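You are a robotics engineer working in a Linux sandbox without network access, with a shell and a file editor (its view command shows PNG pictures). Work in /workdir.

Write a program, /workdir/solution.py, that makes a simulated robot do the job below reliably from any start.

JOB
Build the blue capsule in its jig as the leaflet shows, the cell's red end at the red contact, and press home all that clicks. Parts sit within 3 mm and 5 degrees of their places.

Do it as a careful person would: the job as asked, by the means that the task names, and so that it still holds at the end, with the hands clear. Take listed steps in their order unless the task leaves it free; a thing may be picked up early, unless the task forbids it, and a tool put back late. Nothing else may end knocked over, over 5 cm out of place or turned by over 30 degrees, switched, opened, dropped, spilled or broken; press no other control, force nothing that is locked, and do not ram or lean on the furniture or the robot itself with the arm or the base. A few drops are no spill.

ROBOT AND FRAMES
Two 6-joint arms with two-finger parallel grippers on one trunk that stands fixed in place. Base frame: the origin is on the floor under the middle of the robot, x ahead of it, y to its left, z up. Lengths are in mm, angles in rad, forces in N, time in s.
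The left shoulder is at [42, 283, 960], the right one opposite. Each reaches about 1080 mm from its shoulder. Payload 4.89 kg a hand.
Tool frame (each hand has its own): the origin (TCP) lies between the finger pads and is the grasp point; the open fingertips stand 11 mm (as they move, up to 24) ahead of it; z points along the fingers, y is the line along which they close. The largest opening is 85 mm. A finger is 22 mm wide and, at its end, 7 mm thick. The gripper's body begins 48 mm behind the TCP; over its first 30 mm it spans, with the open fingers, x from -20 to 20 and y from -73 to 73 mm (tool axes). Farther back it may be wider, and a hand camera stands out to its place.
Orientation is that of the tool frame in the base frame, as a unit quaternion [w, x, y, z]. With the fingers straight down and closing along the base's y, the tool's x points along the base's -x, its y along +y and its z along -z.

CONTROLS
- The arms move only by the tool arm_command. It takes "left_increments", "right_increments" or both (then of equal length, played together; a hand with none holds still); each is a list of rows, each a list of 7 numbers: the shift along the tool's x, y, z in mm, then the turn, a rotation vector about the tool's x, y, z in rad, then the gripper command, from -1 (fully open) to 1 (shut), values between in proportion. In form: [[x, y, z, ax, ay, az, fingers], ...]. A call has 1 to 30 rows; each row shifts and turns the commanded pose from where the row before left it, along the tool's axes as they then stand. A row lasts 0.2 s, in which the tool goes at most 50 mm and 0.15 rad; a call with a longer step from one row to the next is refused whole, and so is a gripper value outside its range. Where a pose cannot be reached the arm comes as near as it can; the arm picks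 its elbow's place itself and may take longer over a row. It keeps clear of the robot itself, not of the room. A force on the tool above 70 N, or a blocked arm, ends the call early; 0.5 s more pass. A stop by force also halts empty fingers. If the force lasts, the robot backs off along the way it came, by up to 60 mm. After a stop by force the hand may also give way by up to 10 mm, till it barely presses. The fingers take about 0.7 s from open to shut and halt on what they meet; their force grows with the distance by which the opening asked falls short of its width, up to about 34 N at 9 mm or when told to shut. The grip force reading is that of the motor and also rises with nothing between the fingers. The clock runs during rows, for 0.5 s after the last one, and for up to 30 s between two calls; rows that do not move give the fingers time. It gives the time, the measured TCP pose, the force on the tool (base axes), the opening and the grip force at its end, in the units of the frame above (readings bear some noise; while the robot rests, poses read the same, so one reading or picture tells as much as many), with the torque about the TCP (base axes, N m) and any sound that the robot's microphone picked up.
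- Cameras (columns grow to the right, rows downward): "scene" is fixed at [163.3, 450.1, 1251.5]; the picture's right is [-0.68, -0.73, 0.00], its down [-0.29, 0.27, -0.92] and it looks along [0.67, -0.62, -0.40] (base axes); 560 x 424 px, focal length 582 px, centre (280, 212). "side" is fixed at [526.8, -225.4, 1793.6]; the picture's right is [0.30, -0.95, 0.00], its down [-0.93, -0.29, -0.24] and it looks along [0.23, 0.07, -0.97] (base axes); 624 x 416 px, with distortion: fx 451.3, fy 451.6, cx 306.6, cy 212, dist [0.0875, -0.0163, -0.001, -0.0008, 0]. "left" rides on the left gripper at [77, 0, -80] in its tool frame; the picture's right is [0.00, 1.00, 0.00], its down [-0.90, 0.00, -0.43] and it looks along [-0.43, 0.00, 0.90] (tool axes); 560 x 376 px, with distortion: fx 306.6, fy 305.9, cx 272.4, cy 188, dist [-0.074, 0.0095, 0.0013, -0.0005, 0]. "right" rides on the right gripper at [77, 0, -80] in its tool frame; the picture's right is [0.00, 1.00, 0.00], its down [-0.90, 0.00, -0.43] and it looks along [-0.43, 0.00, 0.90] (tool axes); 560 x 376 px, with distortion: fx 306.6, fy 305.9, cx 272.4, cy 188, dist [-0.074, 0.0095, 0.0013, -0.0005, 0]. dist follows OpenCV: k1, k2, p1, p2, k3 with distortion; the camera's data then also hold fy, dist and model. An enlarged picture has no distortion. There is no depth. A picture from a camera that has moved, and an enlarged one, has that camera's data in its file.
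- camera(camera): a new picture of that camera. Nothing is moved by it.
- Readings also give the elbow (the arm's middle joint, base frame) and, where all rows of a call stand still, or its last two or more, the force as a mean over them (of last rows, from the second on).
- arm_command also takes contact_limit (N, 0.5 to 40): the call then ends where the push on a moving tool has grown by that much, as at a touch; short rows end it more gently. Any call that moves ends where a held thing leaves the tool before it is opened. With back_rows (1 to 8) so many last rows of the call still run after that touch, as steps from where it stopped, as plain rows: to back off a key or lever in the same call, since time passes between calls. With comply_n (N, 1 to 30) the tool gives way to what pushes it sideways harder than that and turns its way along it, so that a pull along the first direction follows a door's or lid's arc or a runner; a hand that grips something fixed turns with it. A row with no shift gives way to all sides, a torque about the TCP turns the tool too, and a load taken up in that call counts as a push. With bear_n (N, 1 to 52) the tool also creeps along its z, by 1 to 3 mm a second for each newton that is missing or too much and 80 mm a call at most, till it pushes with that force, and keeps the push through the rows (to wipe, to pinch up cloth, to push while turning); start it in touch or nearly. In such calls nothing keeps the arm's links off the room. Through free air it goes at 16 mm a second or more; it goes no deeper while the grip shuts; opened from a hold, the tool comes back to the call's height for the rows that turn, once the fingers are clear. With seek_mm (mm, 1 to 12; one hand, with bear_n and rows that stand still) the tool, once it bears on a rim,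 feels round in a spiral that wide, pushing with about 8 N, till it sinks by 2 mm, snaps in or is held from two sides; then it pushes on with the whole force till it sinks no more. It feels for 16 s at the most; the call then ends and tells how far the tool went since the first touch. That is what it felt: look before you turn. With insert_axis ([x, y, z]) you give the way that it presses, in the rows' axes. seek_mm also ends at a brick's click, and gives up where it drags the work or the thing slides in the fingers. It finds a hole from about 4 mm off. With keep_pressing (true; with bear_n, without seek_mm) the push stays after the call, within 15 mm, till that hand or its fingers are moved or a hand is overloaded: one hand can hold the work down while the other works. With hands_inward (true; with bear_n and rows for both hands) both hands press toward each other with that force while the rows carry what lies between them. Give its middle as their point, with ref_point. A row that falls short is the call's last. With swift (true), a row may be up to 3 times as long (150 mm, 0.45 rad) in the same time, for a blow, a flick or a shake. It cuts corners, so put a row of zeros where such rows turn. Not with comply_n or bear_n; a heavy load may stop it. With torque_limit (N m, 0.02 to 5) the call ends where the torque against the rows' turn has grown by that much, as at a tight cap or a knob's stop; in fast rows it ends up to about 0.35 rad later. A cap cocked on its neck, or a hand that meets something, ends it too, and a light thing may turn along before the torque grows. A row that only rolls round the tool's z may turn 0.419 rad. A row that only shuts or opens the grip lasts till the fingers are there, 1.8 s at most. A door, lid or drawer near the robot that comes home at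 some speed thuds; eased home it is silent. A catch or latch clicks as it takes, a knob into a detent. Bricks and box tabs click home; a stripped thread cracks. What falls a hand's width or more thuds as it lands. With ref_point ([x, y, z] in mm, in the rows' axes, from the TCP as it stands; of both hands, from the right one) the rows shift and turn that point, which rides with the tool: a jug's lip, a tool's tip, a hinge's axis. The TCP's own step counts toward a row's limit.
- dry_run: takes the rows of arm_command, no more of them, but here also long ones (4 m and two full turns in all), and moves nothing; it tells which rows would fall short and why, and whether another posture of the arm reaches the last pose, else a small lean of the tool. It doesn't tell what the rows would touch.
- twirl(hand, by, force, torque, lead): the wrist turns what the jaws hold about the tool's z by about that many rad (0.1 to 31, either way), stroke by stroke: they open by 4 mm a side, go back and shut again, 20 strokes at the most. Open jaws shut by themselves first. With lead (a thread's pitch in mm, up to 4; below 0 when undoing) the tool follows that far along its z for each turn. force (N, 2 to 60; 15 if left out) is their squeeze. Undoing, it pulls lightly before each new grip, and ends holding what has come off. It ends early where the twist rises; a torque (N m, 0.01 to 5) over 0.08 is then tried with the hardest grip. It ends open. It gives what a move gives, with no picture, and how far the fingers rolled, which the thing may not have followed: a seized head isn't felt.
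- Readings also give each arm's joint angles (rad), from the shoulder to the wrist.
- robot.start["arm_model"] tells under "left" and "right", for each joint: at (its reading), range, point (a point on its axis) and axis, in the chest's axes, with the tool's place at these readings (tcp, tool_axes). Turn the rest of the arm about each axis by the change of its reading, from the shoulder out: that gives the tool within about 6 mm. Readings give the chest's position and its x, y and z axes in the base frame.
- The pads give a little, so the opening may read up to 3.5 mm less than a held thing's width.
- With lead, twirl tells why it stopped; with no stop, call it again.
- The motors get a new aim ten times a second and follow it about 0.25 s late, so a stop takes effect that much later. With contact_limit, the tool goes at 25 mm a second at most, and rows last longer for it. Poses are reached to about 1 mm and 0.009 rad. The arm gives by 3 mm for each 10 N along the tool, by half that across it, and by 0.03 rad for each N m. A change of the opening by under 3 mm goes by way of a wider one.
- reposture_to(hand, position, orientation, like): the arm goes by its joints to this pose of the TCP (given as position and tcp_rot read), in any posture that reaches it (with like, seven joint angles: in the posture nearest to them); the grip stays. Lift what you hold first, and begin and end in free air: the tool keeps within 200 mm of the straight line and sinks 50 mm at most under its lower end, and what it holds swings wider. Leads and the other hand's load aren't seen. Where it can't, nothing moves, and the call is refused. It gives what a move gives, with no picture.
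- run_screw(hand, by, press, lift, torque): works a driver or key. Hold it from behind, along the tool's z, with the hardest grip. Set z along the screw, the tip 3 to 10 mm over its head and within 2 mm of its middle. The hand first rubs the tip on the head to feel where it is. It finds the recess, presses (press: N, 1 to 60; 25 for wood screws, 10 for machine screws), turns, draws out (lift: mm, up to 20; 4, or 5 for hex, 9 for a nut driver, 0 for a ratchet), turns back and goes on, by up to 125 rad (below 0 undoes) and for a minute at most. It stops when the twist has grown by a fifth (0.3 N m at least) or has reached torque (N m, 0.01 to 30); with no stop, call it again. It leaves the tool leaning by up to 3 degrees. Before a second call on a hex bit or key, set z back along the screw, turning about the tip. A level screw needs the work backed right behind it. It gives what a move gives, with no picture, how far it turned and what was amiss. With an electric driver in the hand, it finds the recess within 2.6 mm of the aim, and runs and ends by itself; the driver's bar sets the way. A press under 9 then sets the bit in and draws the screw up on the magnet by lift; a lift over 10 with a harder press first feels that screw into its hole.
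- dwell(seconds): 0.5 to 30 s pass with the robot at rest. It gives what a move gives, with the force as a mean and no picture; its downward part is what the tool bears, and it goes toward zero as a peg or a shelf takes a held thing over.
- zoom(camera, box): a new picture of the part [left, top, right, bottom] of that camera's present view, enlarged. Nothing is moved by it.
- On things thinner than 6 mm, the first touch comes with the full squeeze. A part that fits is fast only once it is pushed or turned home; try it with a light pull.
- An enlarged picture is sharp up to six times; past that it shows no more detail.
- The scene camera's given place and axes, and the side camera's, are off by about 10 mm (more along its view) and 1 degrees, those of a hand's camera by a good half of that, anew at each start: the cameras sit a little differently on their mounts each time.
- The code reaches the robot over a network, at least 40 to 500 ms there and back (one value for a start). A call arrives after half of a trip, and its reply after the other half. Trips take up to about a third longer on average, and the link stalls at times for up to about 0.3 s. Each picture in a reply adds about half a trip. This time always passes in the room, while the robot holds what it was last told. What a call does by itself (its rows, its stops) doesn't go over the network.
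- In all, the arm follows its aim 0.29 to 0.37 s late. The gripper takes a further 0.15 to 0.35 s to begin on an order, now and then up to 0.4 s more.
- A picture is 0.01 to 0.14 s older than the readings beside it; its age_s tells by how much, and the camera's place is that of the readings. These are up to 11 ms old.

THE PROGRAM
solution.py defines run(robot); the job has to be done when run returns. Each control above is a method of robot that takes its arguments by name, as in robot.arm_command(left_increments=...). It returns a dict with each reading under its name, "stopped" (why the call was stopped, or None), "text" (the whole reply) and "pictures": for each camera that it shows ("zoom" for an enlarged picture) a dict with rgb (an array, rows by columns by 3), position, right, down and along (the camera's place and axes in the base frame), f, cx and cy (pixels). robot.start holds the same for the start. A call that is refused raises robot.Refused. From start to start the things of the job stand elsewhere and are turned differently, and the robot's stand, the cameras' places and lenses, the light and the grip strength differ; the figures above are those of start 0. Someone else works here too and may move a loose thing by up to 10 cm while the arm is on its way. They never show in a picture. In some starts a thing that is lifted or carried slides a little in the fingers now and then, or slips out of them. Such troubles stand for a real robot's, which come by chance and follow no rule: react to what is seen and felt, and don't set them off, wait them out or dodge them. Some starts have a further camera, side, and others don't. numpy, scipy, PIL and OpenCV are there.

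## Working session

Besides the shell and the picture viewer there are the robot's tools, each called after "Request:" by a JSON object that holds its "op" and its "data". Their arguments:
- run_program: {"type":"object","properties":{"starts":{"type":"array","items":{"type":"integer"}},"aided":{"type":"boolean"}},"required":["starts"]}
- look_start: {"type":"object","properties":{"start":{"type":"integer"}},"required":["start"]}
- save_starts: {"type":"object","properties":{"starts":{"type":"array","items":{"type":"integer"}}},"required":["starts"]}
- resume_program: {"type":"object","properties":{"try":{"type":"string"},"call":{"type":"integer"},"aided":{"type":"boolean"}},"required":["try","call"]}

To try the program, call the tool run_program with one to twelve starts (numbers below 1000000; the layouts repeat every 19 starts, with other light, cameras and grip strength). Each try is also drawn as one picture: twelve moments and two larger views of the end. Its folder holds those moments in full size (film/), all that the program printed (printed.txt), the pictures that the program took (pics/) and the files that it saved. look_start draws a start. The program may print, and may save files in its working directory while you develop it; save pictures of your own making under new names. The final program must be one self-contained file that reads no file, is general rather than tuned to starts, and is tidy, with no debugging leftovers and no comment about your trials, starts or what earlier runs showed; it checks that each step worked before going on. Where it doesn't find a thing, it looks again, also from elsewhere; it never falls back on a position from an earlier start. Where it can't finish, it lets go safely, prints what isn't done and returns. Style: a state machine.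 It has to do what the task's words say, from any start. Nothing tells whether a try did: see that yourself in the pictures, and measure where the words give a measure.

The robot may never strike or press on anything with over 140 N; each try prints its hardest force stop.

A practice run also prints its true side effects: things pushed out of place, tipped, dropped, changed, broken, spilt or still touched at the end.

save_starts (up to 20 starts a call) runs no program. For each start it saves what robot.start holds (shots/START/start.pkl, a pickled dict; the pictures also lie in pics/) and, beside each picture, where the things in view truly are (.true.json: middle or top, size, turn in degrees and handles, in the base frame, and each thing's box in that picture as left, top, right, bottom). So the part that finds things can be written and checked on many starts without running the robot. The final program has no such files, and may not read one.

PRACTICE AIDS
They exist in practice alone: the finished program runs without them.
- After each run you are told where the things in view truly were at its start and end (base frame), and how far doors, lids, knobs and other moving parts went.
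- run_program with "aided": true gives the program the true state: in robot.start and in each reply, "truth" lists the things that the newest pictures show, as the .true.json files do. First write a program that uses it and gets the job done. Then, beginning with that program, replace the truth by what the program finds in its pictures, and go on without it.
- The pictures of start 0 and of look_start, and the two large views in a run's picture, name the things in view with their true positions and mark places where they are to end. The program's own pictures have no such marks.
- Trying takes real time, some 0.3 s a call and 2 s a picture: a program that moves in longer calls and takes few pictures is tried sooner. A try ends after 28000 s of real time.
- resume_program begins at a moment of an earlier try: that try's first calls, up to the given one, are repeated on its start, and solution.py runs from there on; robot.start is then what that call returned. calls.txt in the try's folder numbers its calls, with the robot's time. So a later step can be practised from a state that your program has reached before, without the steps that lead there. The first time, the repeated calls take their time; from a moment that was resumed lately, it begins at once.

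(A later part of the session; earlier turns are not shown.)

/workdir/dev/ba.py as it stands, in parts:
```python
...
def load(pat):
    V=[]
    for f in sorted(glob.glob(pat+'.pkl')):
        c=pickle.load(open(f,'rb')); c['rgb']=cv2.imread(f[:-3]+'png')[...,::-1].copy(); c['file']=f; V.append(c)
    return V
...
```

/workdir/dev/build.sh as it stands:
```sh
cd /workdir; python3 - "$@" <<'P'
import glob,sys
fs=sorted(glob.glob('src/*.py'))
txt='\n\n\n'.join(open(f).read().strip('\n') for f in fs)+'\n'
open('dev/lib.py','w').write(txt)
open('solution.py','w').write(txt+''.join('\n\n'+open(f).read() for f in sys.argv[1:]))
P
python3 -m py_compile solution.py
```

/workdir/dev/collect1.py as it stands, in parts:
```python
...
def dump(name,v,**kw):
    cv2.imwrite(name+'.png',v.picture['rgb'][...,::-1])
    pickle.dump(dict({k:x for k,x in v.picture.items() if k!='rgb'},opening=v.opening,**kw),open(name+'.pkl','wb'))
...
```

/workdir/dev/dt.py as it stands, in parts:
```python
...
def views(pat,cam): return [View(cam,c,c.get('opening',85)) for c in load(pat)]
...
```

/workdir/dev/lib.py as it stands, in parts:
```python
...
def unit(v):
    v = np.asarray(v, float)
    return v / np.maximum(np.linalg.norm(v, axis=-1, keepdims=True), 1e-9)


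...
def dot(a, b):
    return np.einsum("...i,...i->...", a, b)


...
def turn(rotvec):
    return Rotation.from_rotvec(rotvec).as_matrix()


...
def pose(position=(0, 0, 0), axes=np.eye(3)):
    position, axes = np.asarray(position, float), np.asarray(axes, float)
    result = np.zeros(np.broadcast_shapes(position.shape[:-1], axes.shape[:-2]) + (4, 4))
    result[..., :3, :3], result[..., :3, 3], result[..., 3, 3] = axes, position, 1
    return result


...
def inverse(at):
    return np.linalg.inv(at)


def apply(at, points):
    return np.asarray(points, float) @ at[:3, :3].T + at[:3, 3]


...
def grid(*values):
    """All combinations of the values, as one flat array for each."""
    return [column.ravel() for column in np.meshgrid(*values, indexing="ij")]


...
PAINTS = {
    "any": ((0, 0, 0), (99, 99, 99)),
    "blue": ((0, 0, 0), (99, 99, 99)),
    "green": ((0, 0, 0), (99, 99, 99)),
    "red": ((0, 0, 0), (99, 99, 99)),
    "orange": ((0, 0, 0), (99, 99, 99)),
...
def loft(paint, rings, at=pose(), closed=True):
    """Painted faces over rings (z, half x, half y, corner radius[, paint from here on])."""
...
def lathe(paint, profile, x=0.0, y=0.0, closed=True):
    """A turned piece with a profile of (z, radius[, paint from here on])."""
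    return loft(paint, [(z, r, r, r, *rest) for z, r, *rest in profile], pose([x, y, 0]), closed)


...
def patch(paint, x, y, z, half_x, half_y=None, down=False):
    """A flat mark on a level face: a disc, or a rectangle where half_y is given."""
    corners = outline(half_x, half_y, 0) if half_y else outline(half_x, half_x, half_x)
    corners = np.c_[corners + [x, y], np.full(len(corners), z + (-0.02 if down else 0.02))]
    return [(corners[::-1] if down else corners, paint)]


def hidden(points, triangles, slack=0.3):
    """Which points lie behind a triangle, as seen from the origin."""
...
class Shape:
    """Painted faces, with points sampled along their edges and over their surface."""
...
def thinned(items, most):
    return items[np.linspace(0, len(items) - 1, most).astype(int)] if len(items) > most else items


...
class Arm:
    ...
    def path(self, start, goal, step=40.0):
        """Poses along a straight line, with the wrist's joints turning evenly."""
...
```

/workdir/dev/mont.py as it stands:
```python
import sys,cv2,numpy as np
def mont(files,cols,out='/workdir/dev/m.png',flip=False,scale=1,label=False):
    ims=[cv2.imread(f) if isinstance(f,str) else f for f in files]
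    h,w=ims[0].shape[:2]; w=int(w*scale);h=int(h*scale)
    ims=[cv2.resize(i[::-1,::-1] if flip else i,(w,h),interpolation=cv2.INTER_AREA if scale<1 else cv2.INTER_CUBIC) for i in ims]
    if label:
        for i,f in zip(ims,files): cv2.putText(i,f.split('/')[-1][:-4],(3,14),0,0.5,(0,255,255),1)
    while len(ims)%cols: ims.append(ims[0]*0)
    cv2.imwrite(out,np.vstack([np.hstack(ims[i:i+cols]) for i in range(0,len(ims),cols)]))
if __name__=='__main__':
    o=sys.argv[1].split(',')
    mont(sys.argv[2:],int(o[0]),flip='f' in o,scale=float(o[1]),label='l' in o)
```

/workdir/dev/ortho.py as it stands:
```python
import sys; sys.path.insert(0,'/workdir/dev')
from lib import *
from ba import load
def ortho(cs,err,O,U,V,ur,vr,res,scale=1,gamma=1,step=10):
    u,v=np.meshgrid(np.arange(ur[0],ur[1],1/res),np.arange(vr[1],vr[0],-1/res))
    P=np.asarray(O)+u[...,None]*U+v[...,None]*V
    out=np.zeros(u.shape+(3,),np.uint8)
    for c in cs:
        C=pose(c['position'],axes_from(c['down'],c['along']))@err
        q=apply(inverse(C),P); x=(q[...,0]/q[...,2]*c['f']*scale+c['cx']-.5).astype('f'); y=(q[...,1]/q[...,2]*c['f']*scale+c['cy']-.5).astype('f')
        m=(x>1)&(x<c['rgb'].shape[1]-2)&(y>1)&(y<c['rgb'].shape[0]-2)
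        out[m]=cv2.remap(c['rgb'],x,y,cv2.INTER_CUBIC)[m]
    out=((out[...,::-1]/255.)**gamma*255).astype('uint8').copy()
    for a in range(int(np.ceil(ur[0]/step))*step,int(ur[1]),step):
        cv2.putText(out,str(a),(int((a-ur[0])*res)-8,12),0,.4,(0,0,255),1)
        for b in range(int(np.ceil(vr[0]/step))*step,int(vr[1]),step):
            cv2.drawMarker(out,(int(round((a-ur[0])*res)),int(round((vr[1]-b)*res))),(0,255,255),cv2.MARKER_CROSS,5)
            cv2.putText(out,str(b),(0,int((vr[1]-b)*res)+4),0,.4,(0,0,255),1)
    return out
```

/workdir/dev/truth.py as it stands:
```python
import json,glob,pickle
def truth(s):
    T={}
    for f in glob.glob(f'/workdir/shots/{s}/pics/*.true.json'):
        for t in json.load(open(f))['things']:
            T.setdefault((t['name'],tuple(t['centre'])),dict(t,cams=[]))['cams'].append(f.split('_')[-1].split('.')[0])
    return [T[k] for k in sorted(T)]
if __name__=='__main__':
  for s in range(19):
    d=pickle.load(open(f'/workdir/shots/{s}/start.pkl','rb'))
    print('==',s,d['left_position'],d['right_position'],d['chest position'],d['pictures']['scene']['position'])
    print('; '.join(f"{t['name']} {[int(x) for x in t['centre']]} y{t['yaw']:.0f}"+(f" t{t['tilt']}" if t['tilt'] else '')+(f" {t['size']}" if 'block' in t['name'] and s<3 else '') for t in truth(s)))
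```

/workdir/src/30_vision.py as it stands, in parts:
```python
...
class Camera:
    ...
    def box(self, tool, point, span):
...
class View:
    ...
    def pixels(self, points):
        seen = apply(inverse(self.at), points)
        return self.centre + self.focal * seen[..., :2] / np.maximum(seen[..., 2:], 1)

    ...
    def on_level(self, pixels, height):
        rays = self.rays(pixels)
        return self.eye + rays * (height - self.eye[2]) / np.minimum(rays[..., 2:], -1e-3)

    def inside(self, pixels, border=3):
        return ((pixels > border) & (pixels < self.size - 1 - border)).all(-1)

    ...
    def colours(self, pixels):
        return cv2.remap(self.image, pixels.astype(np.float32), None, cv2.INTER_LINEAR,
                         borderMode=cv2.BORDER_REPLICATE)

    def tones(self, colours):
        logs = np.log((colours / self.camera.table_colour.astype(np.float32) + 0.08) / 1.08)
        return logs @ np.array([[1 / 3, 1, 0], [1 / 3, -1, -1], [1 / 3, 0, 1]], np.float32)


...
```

View /workdir/dev/m.png

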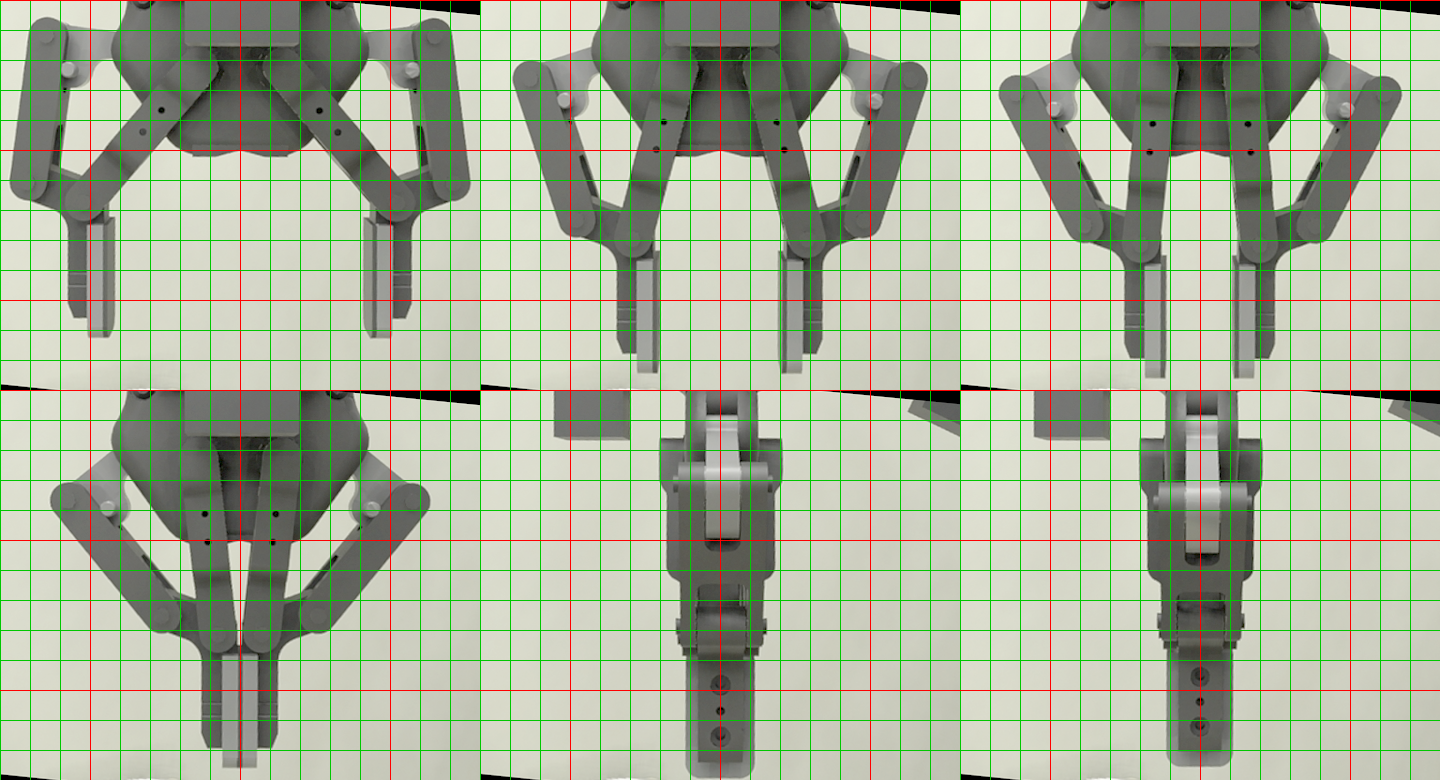

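View /workdir/dev/m2.png

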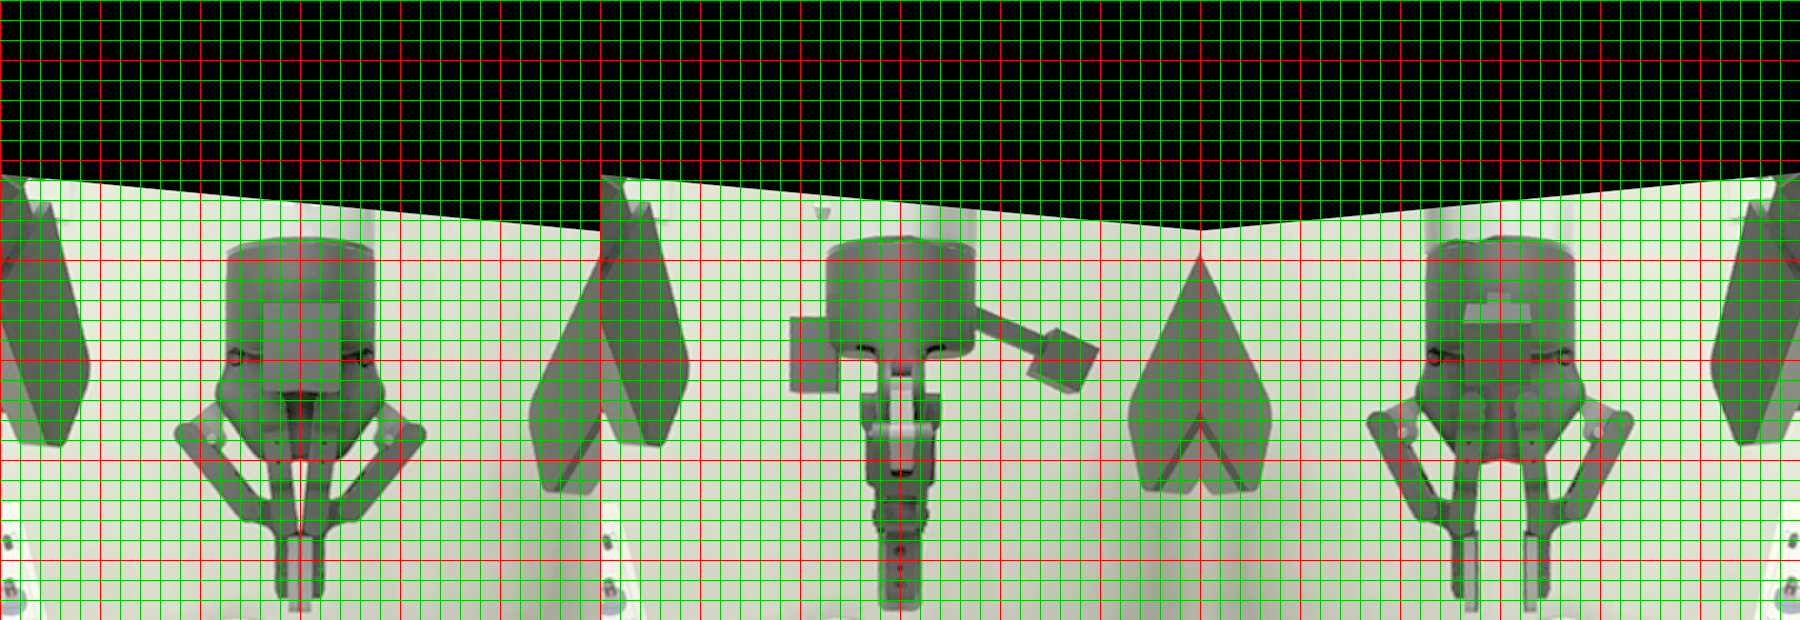

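```bash
cd /workdir
ls runs/006_start0 | tr '\n' ' ' | sed 's/[a-z0-9]*\.pkl //g'; python3 - <<'E'
import sys; sys.path.insert(0,'dev')
from truth import truth
import numpy as np
for t in truth(0): print({k:v for k,v in t.items() if k not in('box','cams')})
for s in range(19):
    T=truth(s); J=[t for t in T if t['name']=='lower shell']
    o=[]
    for t in T:
        c=np.array(t['centre']); dr=np.hypot(c[0]-60,c[1]+420); dl=np.hypot(c[0]-60,c[1]-420)
        if dr>915 and 'block' not in t['name']: o.append(f"{t['name'].split()[-1]} R{dr:.0f} L{dl:.0f}"+(f" t{t['tilt']}" if t['tilt'] else ''))
    c=J[0]['centre'] if J else [0,0]
    print(s,len(T),c[:2],'L%.0f'%np.hypot(c[0]-60,c[1]-420),'; '.join(o))
E
```

```text
calls.txt cl00.png cl01.png cl02.png cl03.png cl04.png cl05.png cl06.png cl07.png cl08.png cl09.png cl10.png cl11.png cl12.png cl13.png cr00.png cr01.png cr02.png cr03.png cr04.png cr05.png cr06.png cr07.png cr08.png cr09.png cr10.png cr11.png cr12.png cr13.png film film.png g-0.g-0.5.png g-g-1.png g0.g0.5.png g0.g0.7.png g0.g0.9.png g0.png g1.png log.txt pics printed.txt solution.py zl00.png zl01.png zl02.png zl03.png zl04.png zl05.png zl06.png zl07.png zl08.png zl09.png zl10.png zl11.png zl12.png zl13.png zr00.png zr01.png zr02.png zr03.png zr04.png zr05.png zr06.png zr07.png zr08.png zr09.png zr10.png zr11.png zr12.png zr13.png {'name': 'beeper module', 'centre': [645.0, -265.0, 748.0], 'size': [14.0, 14.0, 16.0], 'yaw': 18.0, 'tilt': 0, 'foot_top_z': [740.0, 756.0]}
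{'name': 'brass sensor', 'centre': [852.0, 198.0, 775.0], 'size': [22.0, 22.0, 34.0], 'yaw': 17.0, 'tilt': 0, 'foot_top_z': [758.0, 792.0]}
{'name': 'drying cartridge', 'centre': [649.0, 29.0, 758.0], 'size': [14.0, 14.0, 36.0], 'yaw': 145.0, 'tilt': 0, 'foot_top_z': [740.0, 776.0]}
{'name': 'green cell', 'centre': [799.0, 17.0, 749.0], 'size': [65.0, 18.0, 18.0], 'yaw': -173.0, 'tilt': 0, 'foot_top_z': [740.0, 758.0]}
{'name': 'kitting block', 'centre': [738.0, -390.0, 749.0], 'size': [150.0, 140.0, 18.0], 'yaw': -90.0, 'tilt': 0, 'foot_top_z': [740.0, 758.0]}
{'name': 'kitting block', 'centre': [784.0, 145.0, 749.0], 'size': [170.0, 190.0, 18.0], 'yaw': -93.0, 'tilt': 0, 'foot_top_z': [740.0, 758.0]}
{'name': 'logger board', 'centre': [913.0, -192.0, 747.0], 'size': [74.0, 40.0, 14.0], 'yaw': -29.0, 'tilt': 0, 'foot_top_z': [740.0, 754.0]}
{'name': 'lower shell', 'centre': [808.0, -145.0, 771.0], 'size': [200.0, 58.0, 47.0], 'yaw': -90.0, 'tilt': 0, 'foot_top_z': [748.0, 795.0]}
{'name': 'push pin', 'centre': [629.0, -323.0, 751.0], 'size': [14.0, 14.0, 22.0], 'yaw': 170.0, 'tilt': 0, 'foot_top_z': [740.0, 762.0]}
{'name': 'push pin', 'centre': [922.0, -129.0, 751.0], 'size': [14.0, 14.0, 22.0], 'yaw': 17.0, 'tilt': 0, 'foot_top_z': [740.0, 762.0]}
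{'name': 'radio module', 'centre': [713.0, -78.0, 748.0], 'size': [20.0, 15.0, 16.0], 'yaw': -85.0, 'tilt': 0, 'foot_top_z': [740.0, 757.0]}
{'name': 'rubber buffer', 'centre': [615.0, -27.0, 758.0], 'size': [23.0, 23.0, 36.0], 'yaw': 18.0, 'tilt': 0, 'foot_top_z': [740.0, 776.0]}
{'name': 'rubber buffer', 'centre': [715.0, 38.0, 751.0], 'size': [23.0, 23.0, 36.0], 'yaw': -3.0, 'tilt': 90, 'foot_top_z': [737.0, 765.0]}
{'name': 'rubber bung', 'centre': [823.0, -457.0, 747.0], 'size': [19.0, 19.0, 14.0], 'yaw': -17.0, 'tilt': 0, 'foot_top_z': [740.0, 755.0]}
{'name': 'upper shell', 'centre': [969.0, -460.0, 753.0], 'size': [200.0, 58.0, 26.0], 'yaw': -49.0, 'tilt': 0, 'foot_top_z': [740.0, 766.0]}
0 15 [808.0, -145.0] L937 sensor R1005 L823
1 15 [808.0, -95.0] L908 sensor R1007 L727; cell R959 L908; module R947 L971; buffer R1044 L770
2 15 [808.0, -145.0] L937 cell R1059 L904; buffer R935 L882
3 15 [858.0, -145.0] L978 cell R1011 L753 t11; pin R963 L1131; buffer R1060 L882 t90; buffer R926 L1026
4 15 [808.0, -145.0] L937 pin R1028 L846 t3; buffer R930 L977; buffer R950 L956
5 14 [908.0, -195.0] L1048 sensor R1041 L833 t90; cartridge R926 L893; buffer R917 L847; shell R1005 L1307
6 15 [808.0, -245.0] L1001 cell R981 L841; module R993 L953
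7 15 [808.0, -95.0] L908 sensor R1037 L762; cartridge R959 L903; pin R1035 L889; buffer R926 L1036
8 12 [0, 0] L424 cartridge R1009 L739; pin R952 L1141; pin R1161 L1030; module R1113 L872 t180; buffer R999 L698
9 15 [808.0, -95.0] L908 cartridge R1082 L843; buffer R986 L690
10 15 [808.0, -45.0] L881 sensor R949 L596; cell R959 L927 t156; module R931 L957; buffer R929 L662
11 14 [0, 0] L424 sensor R1114 L820; pin R950 L935; module R944 L849 t90; buffer R964 L609; buffer R1102 L890; bung R921 L1049
12 15 [858.0, -145.0] L978 module R949 L727; buffer R1013 L922; buffer R1058 L963; shell R929 L1256
13 15 [858.0, -145.0] L978 cell R939 L1014 t11; module R1003 L1027; buffer R958 L849
14 15 [808.0, -95.0] L908 cell R1112 L896 t161; buffer R928 L723; buffer R925 L956 t90
15 14 [808.0, -245.0] L1001 buffer R976 L836
16 15 [908.0, -245.0] L1078 sensor R1003 L854; cartridge R932 L816; buffer R992 L1192; shell R951 L1404
17 15 [808.0, -195.0] L968 shell R981 L1297
18 14 [0, 0] L424 module R918 L1016; cartridge R994 L895; cell R924 L865 t134; buffer R978 L803 t90
```

```bash
cd /workdir && python3 - <<'E'
import sys,glob,json; sys.path.insert(0,'dev')
from mont import mont
fs=[f'shots/{s}/pics/'+x for s in range(19) for x in __import__('os').listdir(f'shots/{s}/pics') if x.endswith('side.png')]
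print(fs)
mont(fs[:9],3,scale=.9)
print(json.load(open(glob.glob('shots/0/pics/*scene.true.json')[0])).keys())
E
tail -5 runs/008_start8/printed.txt | cut -c1-1500
```

```text
['shots/0/pics/000_side.png', 'shots/1/pics/000_side.png', 'shots/2/pics/000_side.png', 'shots/3/pics/000_side.png', 'shots/4/pics/000_side.png', 'shots/5/pics/000_side.png', 'shots/6/pics/000_side.png', 'shots/7/pics/000_side.png', 'shots/8/pics/000_side.png', 'shots/9/pics/000_side.png', 'shots/10/pics/000_side.png', 'shots/11/pics/000_side.png', 'shots/12/pics/000_side.png', 'shots/13/pics/000_side.png', 'shots/14/pics/000_side.png', 'shots/15/pics/000_side.png', 'shots/16/pics/000_side.png', 'shots/17/pics/000_side.png', 'shots/18/pics/000_side.png']
dict_keys(['time_s', 'things'])
```

View /workdir/dev/m.png

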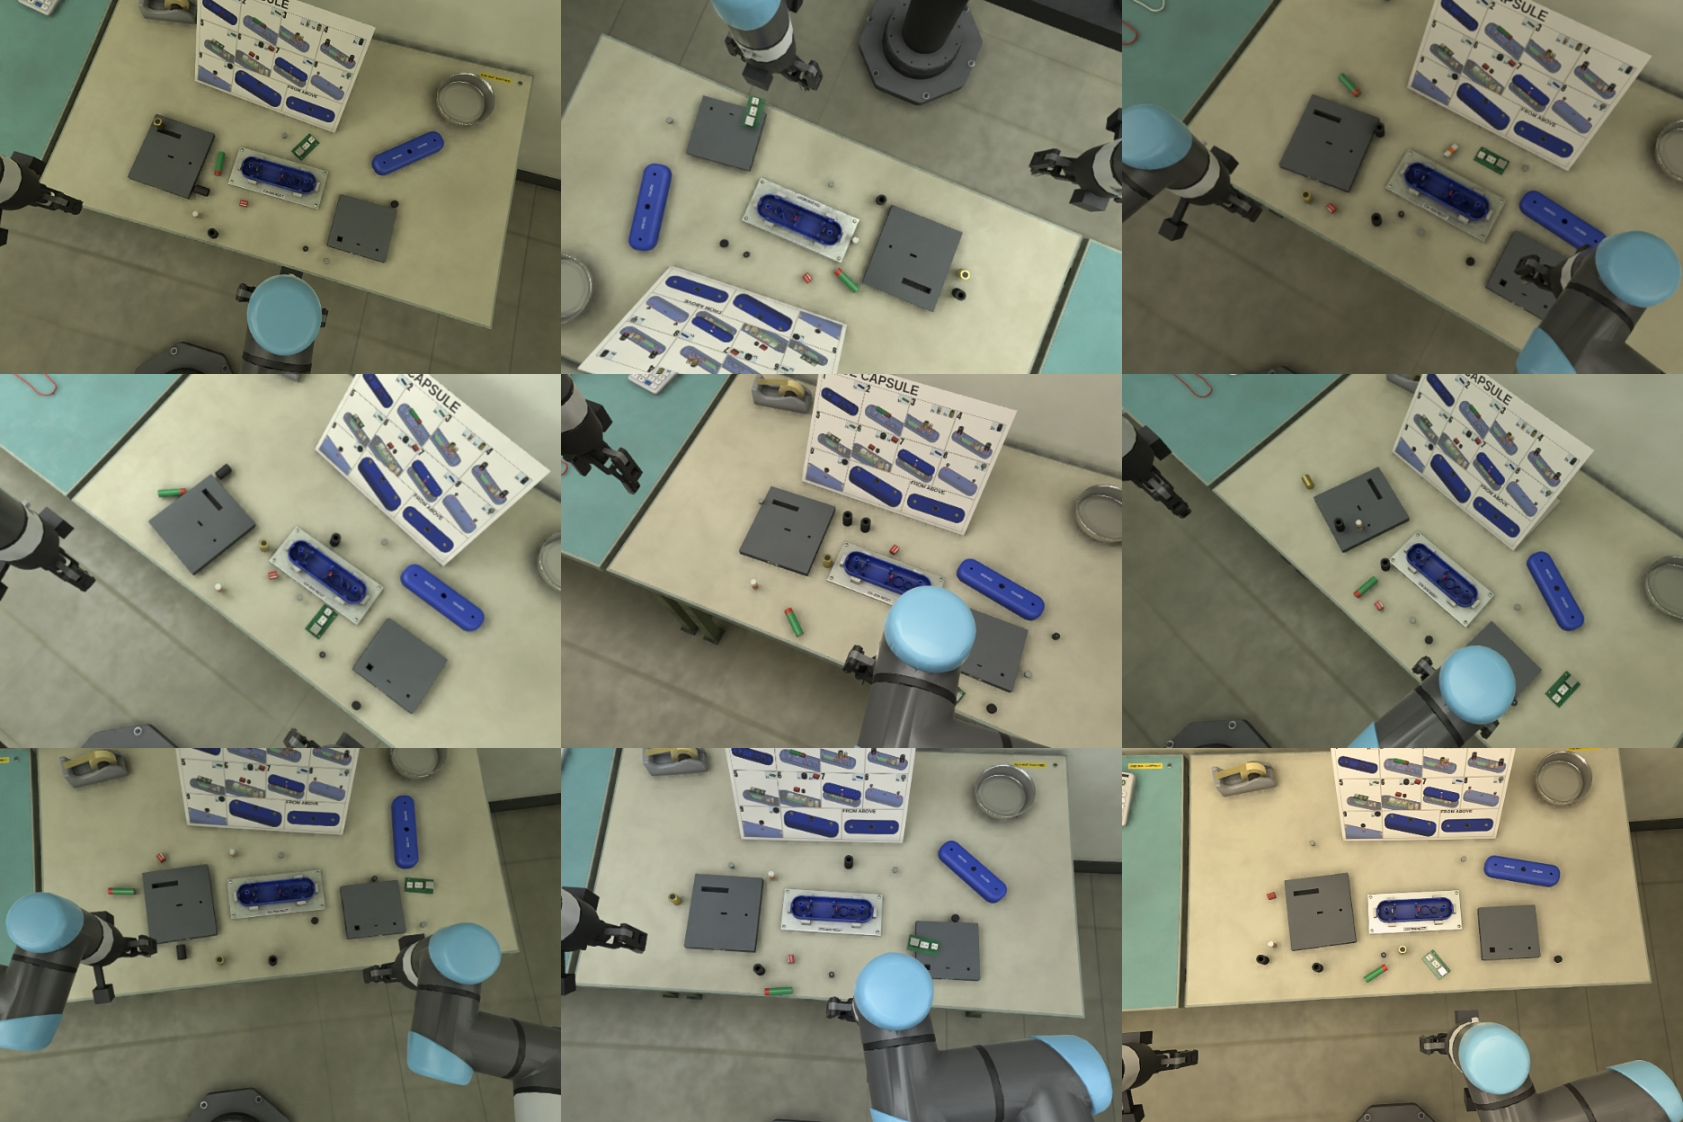

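```bash
cd /workdir && cat > dev/t2.py <<'E'
from dt import *
from ortho import ortho
C=pickle.load(open('dev/cal.pkl','rb'))
cams,sh=C['009_start18']; S=sh['r']
V=load('runs/009_start18/calr?')
ims=[ortho([V[i]],cams['r'].error,S[:3,3],S[:3,0],S[:3,1],(-140,140),(-80,80),3,gamma=.8) for i in (0,1,7,2)]
mont(ims,2)
E
python3 dev/t2.py
```

```text
(no output)
```

View /workdir/dev/m.png

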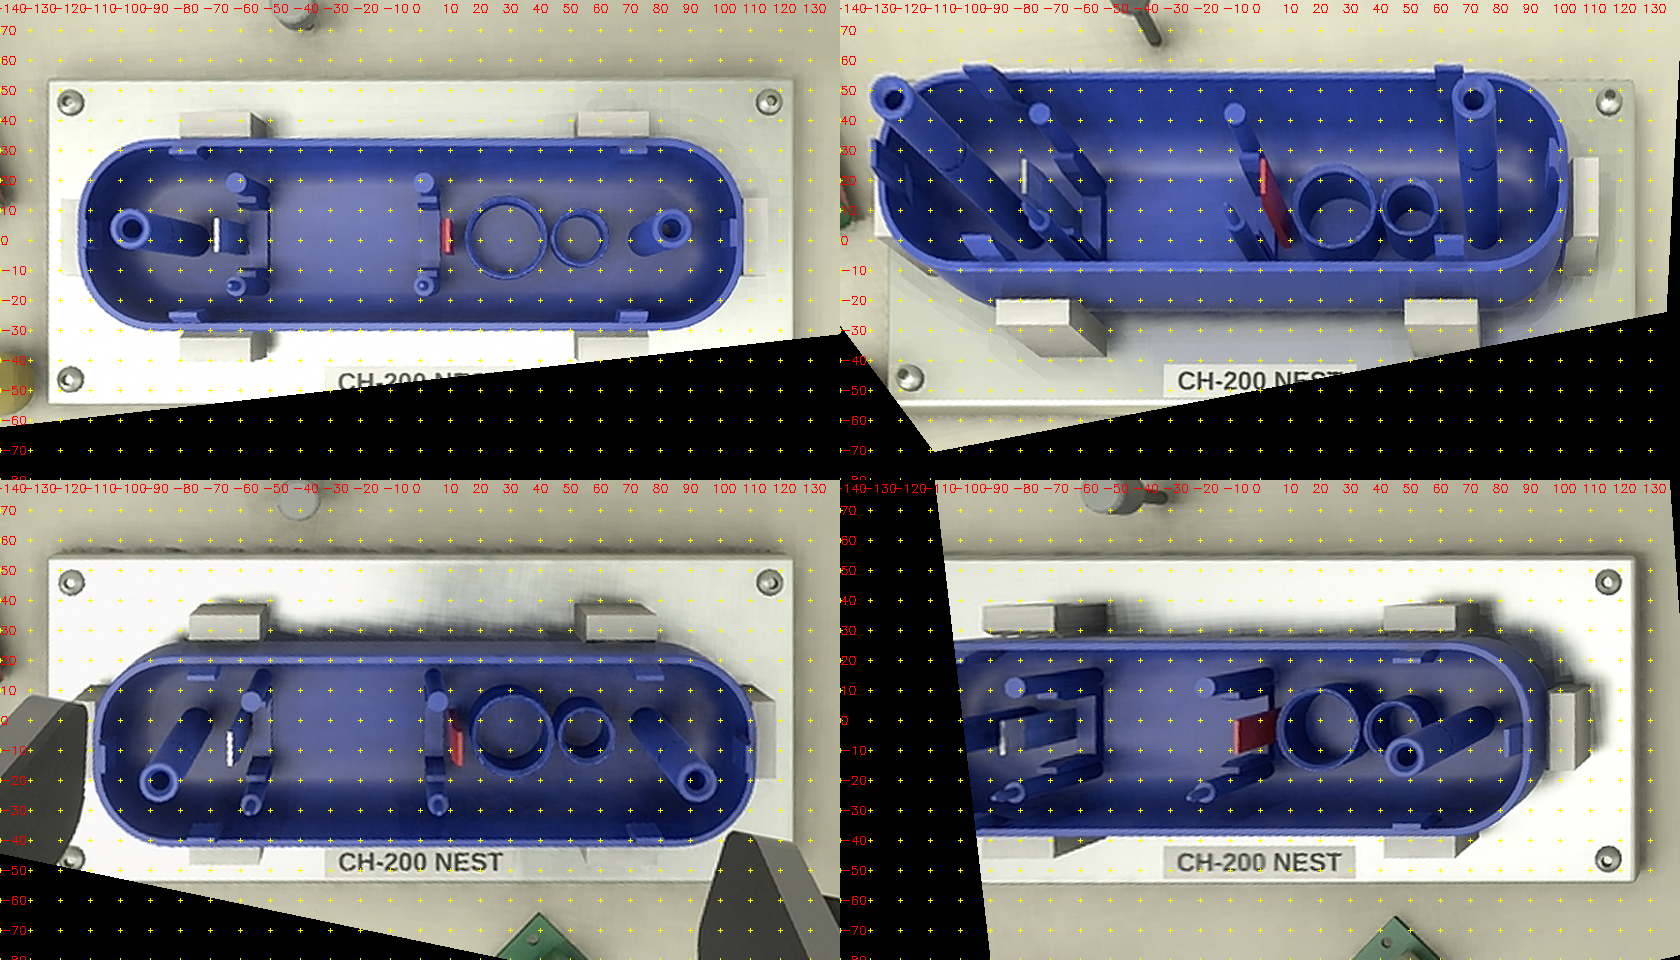

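```bash
cd /workdir && cat > src/25_models.py <<'E'
# -------------------------------------------------------------------- the things of the job
# Each model stands upright on its origin. The lower shell's x runs toward its red contact.

POST_X, PILLAR_XS, PILLAR_Y = 74.2, (-52.1, 4.0), 15.45
SENSOR_X, CARTRIDGE_X = 28.6, 52.1
FLOOR_Z, RIM_Z, PILLAR_Z = 2.9, 26.0, 27.0
RADIO_SOCKET, BEEPER_SOCKET, SOCKET_Z = (2.0, 0.0), (26.0, 2.0), 8.0


def capsule_rings(profile):
    return [(z, 100 - inset, 28.75 - inset, 23.75 - inset) for z, inset in profile]


LOWER_WALL = [(0, 8), (1.1, 4), (4, 1.1), (8, 0), (RIM_Z, 0)]


def lower_shell_faces():
    faces = loft("blue", capsule_rings(LOWER_WALL + [(RIM_Z, 2), (8, 2), (5.1, 3), (3, 5.1), (FLOOR_Z, 8)]))
    for side in (-1, 1):
        faces += lathe("blue", [(FLOOR_Z, 5.5), (46.6, 5.5), (47, 5.1), (47, 3.9), (45.8, 2.76), (35, 2.76)],
                       side * POST_X)
        faces += box("blue", side * 96.6, 0, 1, 4.5, 18, 31.4)
        for x in (-66.5, 66.5):
            faces += box("blue", x, side * 25.3, 4.5, 1, 18, 31.4)
        for x in PILLAR_XS:
            faces += lathe("blue", [(FLOOR_Z, 2.95), (PILLAR_Z, 2.95)], x, side * PILLAR_Y)
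            faces += box("blue", x, side * 10.9, 3, 1.47, FLOOR_Z, 19)
    for x in PILLAR_XS:
        faces += lathe("blue", [(PILLAR_Z, 1.56), (30.7, 1.56), (32.5, 0.6)], x, -PILLAR_Y)
        faces += box("blue", x, 0, 3, 9.4, FLOOR_Z, 6)
    for x, bore in ((SENSOR_X, 11.42), (CARTRIDGE_X, 7.43)):
        faces += lathe("blue", [(FLOOR_Z, bore + 1.6), (13.8, bore + 1.6), (13.8, bore + 0.8), (13, bore),
                                (FLOOR_Z, bore)], x, closed=False)
    return (faces + box("red", 10.15, 0, 1.31, 5, FLOOR_Z, 20.2) + box("red", 10.88, 0, 0.58, 5, 20.21, 24)
            + box("steel", -58.98, 0, 0.58, 5, FLOOR_Z, 24))


def jig_faces():
    faces = box("steel", 0, 0, 124, 54, -8, 0)
    for end in (-1, 1):
        faces += box("white", end * 104.2, 0, 3.9, 12, 0, 17)
        for side in (-1, 1):
            faces += box("white", end * 62, side * 33.2, 11, 3.9, 0, 17)
            faces += lathe("steel", [(0, 4.5), (3, 3)], end * 116, side * 46)
    return faces


def upper_shell_faces():
    fillet = [(16 + 10 * np.sin(a), 10 - 10 * np.cos(a)) for a in np.linspace(0, np.pi / 2, 5)]
    faces = loft("blue", capsule_rings([(20, 4), (16, 2), (0, 2), (0, 0)] + fillet))
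    for x, radius in ((-POST_X, 3.05), (0, 6.4), (POST_X, 3.05)):
        faces += patch("any", x, 0, 26, radius)
    return faces


def board_faces():
    return (box("green", 0, 0, 37, 20, 0, 1.5) + box("steel", -23.06, 0, 9.65, 8.7, 1.5, 13.7)
            + patch("any", -29.1, -PILLAR_Y, 1.5, 1.86) + patch("any", 27.0, -PILLAR_Y, 1.5, 1.86)
            + box("white", *RADIO_SOCKET, 9.84, 6.75, 1.5, SOCKET_Z)
            + box("white", *BEEPER_SOCKET, 6.82, 6.82, 1.5, SOCKET_Z))


def radio_faces():
    blade = [(0, 0.7, 0.2, 0), (1.4, 2, 0.58, 0), (5.9, 2, 0.58, 0)]
    return (box("red", 0, 0, 9.8, 7.3, 5.9, 16.45) + patch("white", 0, -5.2, 16.45, 8, 0.93)
            + loft("steel", blade, pose([5, 0, 0])) + loft("steel", blade, pose([-5, 0, 0], turn(Z * np.pi / 2))))


def beeper_faces():
    leg = [(0, 0.3), (1.5, 0.76), (5.8, 0.76)]
    return (lathe("black", [(5.8, 6.67), (6.1, 6.97), (15, 6.97), (15.6, 6.37)])
            + patch("steel", 0, 0, 15.6, 1.27) + lathe("steel", leg, -3) + lathe("steel", leg, 3))


def cell_faces():
    return (lathe("green", [(0, 8.35), (0.6, 8.95), (53.4, 8.95, "red"), (64.2, 8.95, "green"), (64.8, 8.35)])
            + patch("steel", 0, 0, 64.8, 4))


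def sensor_faces():
    return lathe("brass", [(0, 9.95), (1, 10.95), (33, 10.95), (34, 9.95)]) + patch("black", 0, 0, 34, 7.05)


def cartridge_faces():
    return lathe("white", [(0, 6), (1, 7), (12, 7, "orange"), (24, 7, "white"), (35, 7), (36, 6)])


def buffer_faces():
    return lathe("black", [(34.5, 5.9), (1.5, 5.9), (0, 7.4), (0, 11.1), (0.4, 11.5), (35.6, 11.5),
                           (36, 11.1), (36, 7.4), (34.5, 5.9)], closed=False)


def pin_faces():
    return lathe("grey", [(0, 1.5), (1.2, 2.46), (13.7, 2.46), (13.7, 6.4), (14.25, 6.96), (21.3, 6.96), (22.3, 6)])


def bung_faces():
    return lathe("black", [(0, 4.75), (1.3, 5.85), (5.57, 5.85), (5.57, 8.3), (6.75, 9.47), (13.37, 9.47),
                           (14.57, 8.27)])
E
cat > dev/paints.py <<'E'
from dt import *
C=pickle.load(open('dev/cal.pkl','rb')); P=pickle.load(open('dev/poses.pkl','rb'))
F={'rubber_buffer':buffer_faces,'brass_sensor':sensor_faces,'drying_cartridge':cartridge_faces,'green_cell':cell_faces,'beeper_module':beeper_faces,'push_pin':pin_faces,'rubber_bung':bung_faces,'radio_module':radio_faces,'logger_board':board_faces,'upper_shell':upper_shell_faces}
TC={}
for d in C:
  for h in C[d][0]:
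    cs=[]
    for v in views(f'runs/{d}/cal{h}?',C[d][0][h]):
        u,w=grid(np.arange(5,555,10),np.arange(5,370,10)); px=np.c_[u,w]; q=apply(inverse(C[d][1][h]),v.on_level(px,740))
        m=(abs(q[:,0])>140)|(abs(q[:,1])>75); c=v.image[w[m],u[m]]; c=c[c[:,1]>=np.percentile(c[:,1],50)]; cs.append(np.median(c,0))
    cs=np.array(cs); C[d][0][h].table_colour=np.median(cs,0); print(d,h,np.median(cs,0),cs[:,1].round(),np.log(cs[:,[0,2]]/cs[:,1:2]).std(0))
pickle.dump(C,open('dev/cal.pkl','wb'))
for name,sets in P.items():
    S=Shape(F[name]()); T={}
    for files,at in sets:
        for f in files:
            d=f.split('/')[1]; v=views(f[:-4],C[d][0][f[-9]])[0]
            eye=apply(inverse(at),v.eye); m=(dot(S.normals,unit(eye-S.points))>.25); i=thinned(np.flatnonzero(m),500); i=i[~hidden(S.points[i]-eye,S.triangles-eye,.005)]
            px=v.pixels(apply(at,S.points[i])); ok=v.inside(px); t=v.tones(v.colours(px[None])[0])
            for k in set(S.paints[i]): T.setdefault(k,[]).append(t[ok&(S.paints[i]==k)])
    for k,t in T.items():
        t=np.concatenate(t); q=np.percentile(t,[4,50,96],axis=0).T.round(2); print(name,list(PAINTS)[k],len(t),*q)
E
bash dev/build.sh && python3 dev/paints.py
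```

```text
008_start0 r [163.952 160.96  122.325] [144. 159. 156. 153. 173. 161. 167. 170. 166.] [0.001 0.004]
numpy/_core/fromnumeric.py:3860: RuntimeWarning: Mean of empty slice.
  return _methods._mean(a, axis=axis, dtype=dtype,
numpy/_core/_methods.py:144: RuntimeWarning: invalid value encountered in scalar divide
  ret = ret.dtype.type(ret / rcount)
Traceback (most recent call last):
  File "/workdir/dev/paints.py", line 11, in <module>
    cs=np.array(cs); C[d][0][h].table_colour=np.median(cs,0); print(d,h,np.median(cs,0),cs[:,1].round(),np.log(cs[:,[0,2]]/cs[:,1:2]).std(0))
                                                                                        ~~^^^^^
IndexError: too many indices for array: array is 1-dimensional, but 2 were indexed
```

```bash
cd /workdir && sed -i 's/  for h in C\[d\]\[0\]:/  for h in C[d][1]:/' dev/paints.py && python3 dev/paints.py
```

```text
008_start0 r [163.952 160.96  122.325] [144. 159. 156. 153. 173. 161. 167. 170. 166.] [0.001 0.004]
numpy/_core/fromnumeric.py:3860: RuntimeWarning: Mean of empty slice.
  return _methods._mean(a, axis=axis, dtype=dtype,
numpy/_core/_methods.py:144: RuntimeWarning: invalid value encountered in scalar divide
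  ret = ret.dtype.type(ret / rcount)
Traceback (most recent call last):
  File "/workdir/dev/paints.py", line 11, in <module>
    cs=np.array(cs); C[d][0][h].table_colour=np.median(cs,0); print(d,h,np.median(cs,0),cs[:,1].round(),np.log(cs[:,[0,2]]/cs[:,1:2]).std(0))
                                                                                        ~~^^^^^
IndexError: too many indices for array: array is 1-dimensional, but 2 were indexed
```

```bash
cd /workdir && sed -i "s/    cs=np.array(cs); C/    if not cs: continue\n    cs=np.array(cs); C/" dev/paints.py && python3 dev/paints.py
```

```text
008_start0 r [163.952 160.96  122.325] [144. 159. 156. 153. 173. 161. 167. 170. 166.] [0.001 0.004]
008_start8 r [213.209 188.012 145.874] [176. 204. 192. 186. 188. 195. 185. 164. 217.] [0.    0.002]
008_start8 l [212.299 202.842 160.415] [186. 213. 213. 203. 196. 187. 207. 176. 203.] [0.001 0.003]
008_start11 r [195.097 190.581 156.318] [175. 200. 180. 191. 201. 178. 191. 179. 200.] [0.001 0.002]
008_start11 l [170.337 169.697 138.787] [166. 172. 184. 170. 172. 161. 164. 174. 163.] [0.001 0.005]
008_start15 r [215.491 212.34  165.374] [210. 223. 212. 207. 230. 194. 216. 192. 213.] [0.001 0.002]
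008_start15 l [207.476 200.927 154.831] [206. 198. 223. 198. 207. 203. 187. 198.] [0.001 0.005]
008_start17 r [178.444 177.079 144.809] [174. 184. 174. 169. 183. 181. 177. 160. 185.] [0.001 0.002]
009_start18 r [211.414 208.394 177.566] [196. 219. 175. 192. 228. 231. 233. 184. 208.] [0.001 0.025]
009_start18 l [208.475 205.731 173.549] [185. 196. 208. 239. 226. 186. 206. 195. 209.] [0.001 0.014]
rubber_buffer black 9072 [-2.26 -1.38 -0.91] [-0.04 -0.02  0.01] [-0.06  0.01  0.09]
brass_sensor brass 9948 [-0.8  -0.56  0.04] [0.02 0.07 0.1 ] [-0.56 -0.45 -0.2 ]
brass_sensor black 1250 [-1.42 -0.89 -0.64] [-0.03 -0.01  0.03] [-0.23  0.06  0.1 ]
drying_cartridge white 4902 [-0.67 -0.18  0.17] [-0.02 -0.01  0.21] [-0.15  0.02  0.09]
drying_cartridge orange 1917 [-0.98 -0.67 -0.2 ] [0.05 0.49 0.53] [-0.73 -0.52 -0.02]
green_cell green 6981 [-1.16 -0.64 -0.29] [-0.66 -0.52 -0.13] [-0.35 -0.3  -0.05]
green_cell red 1388 [-1.12 -0.68 -0.28] [0.36 0.8  0.97] [-0.13 -0.04  0.09]
green_cell steel 60 [-0.65 -0.34 -0.28] [-0.08 -0.01 -0.  ] [-0.11 -0.07 -0.06]
beeper_module steel 224 [-1.28 -0.27  0.29] [-0.05 -0.03  0.02] [-0.15  0.04  0.21]
beeper_module black 5254 [-1.52 -1.09 -0.6 ] [-0.03 -0.01  0.03] [-0.06  0.03  0.1 ]
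push_pin grey 7103 [-0.97 -0.49 -0.15] [-0.04 -0.03 -0.01] [-0.04  0.02  0.06]
rubber_bung black 7043 [-1.77 -1.32 -0.9 ] [-0.04 -0.01  0.03] [-0.07  0.03  0.08]
radio_module steel 514 [-1.33 -0.66  0.13] [-0.03  0.12  0.69] [-0.08 -0.03  0.1 ]
radio_module red 7993 [-1.35 -0.77 -0.2 ] [-0.04  0.61  0.83] [-0.1  -0.    0.11]
radio_module white 249 [-0.98  0.15  0.29] [-0.05 -0.02  0.28] [-0.1   0.1   0.14]
logger_board any 47 [-1.48 -0.8  -0.45] [-0.46 -0.16 -0.  ] [-0.35 -0.11  0.11]
logger_board white 1218 [-1.08  0.04  0.21] [-0.14 -0.02 -0.01] [-0.06  0.07  0.1 ]
logger_board green 3403 [-1.31 -0.72 -0.12] [-0.53 -0.36 -0.09] [-0.27 -0.16  0.1 ]
logger_board steel 1123 [-1.27 -0.24  0.31] [-0.37 -0.04 -0.02] [-0.27  0.03  0.92]
upper_shell any 79 [-2.03 -1.52 -0.69] [-0.3  -0.21 -0.1 ] [0.49 0.77 1.06]
upper_shell blue 4821 [-1.15 -0.63 -0.4 ] [-0.24 -0.17 -0.1 ] [0.5  0.72 0.83]
```

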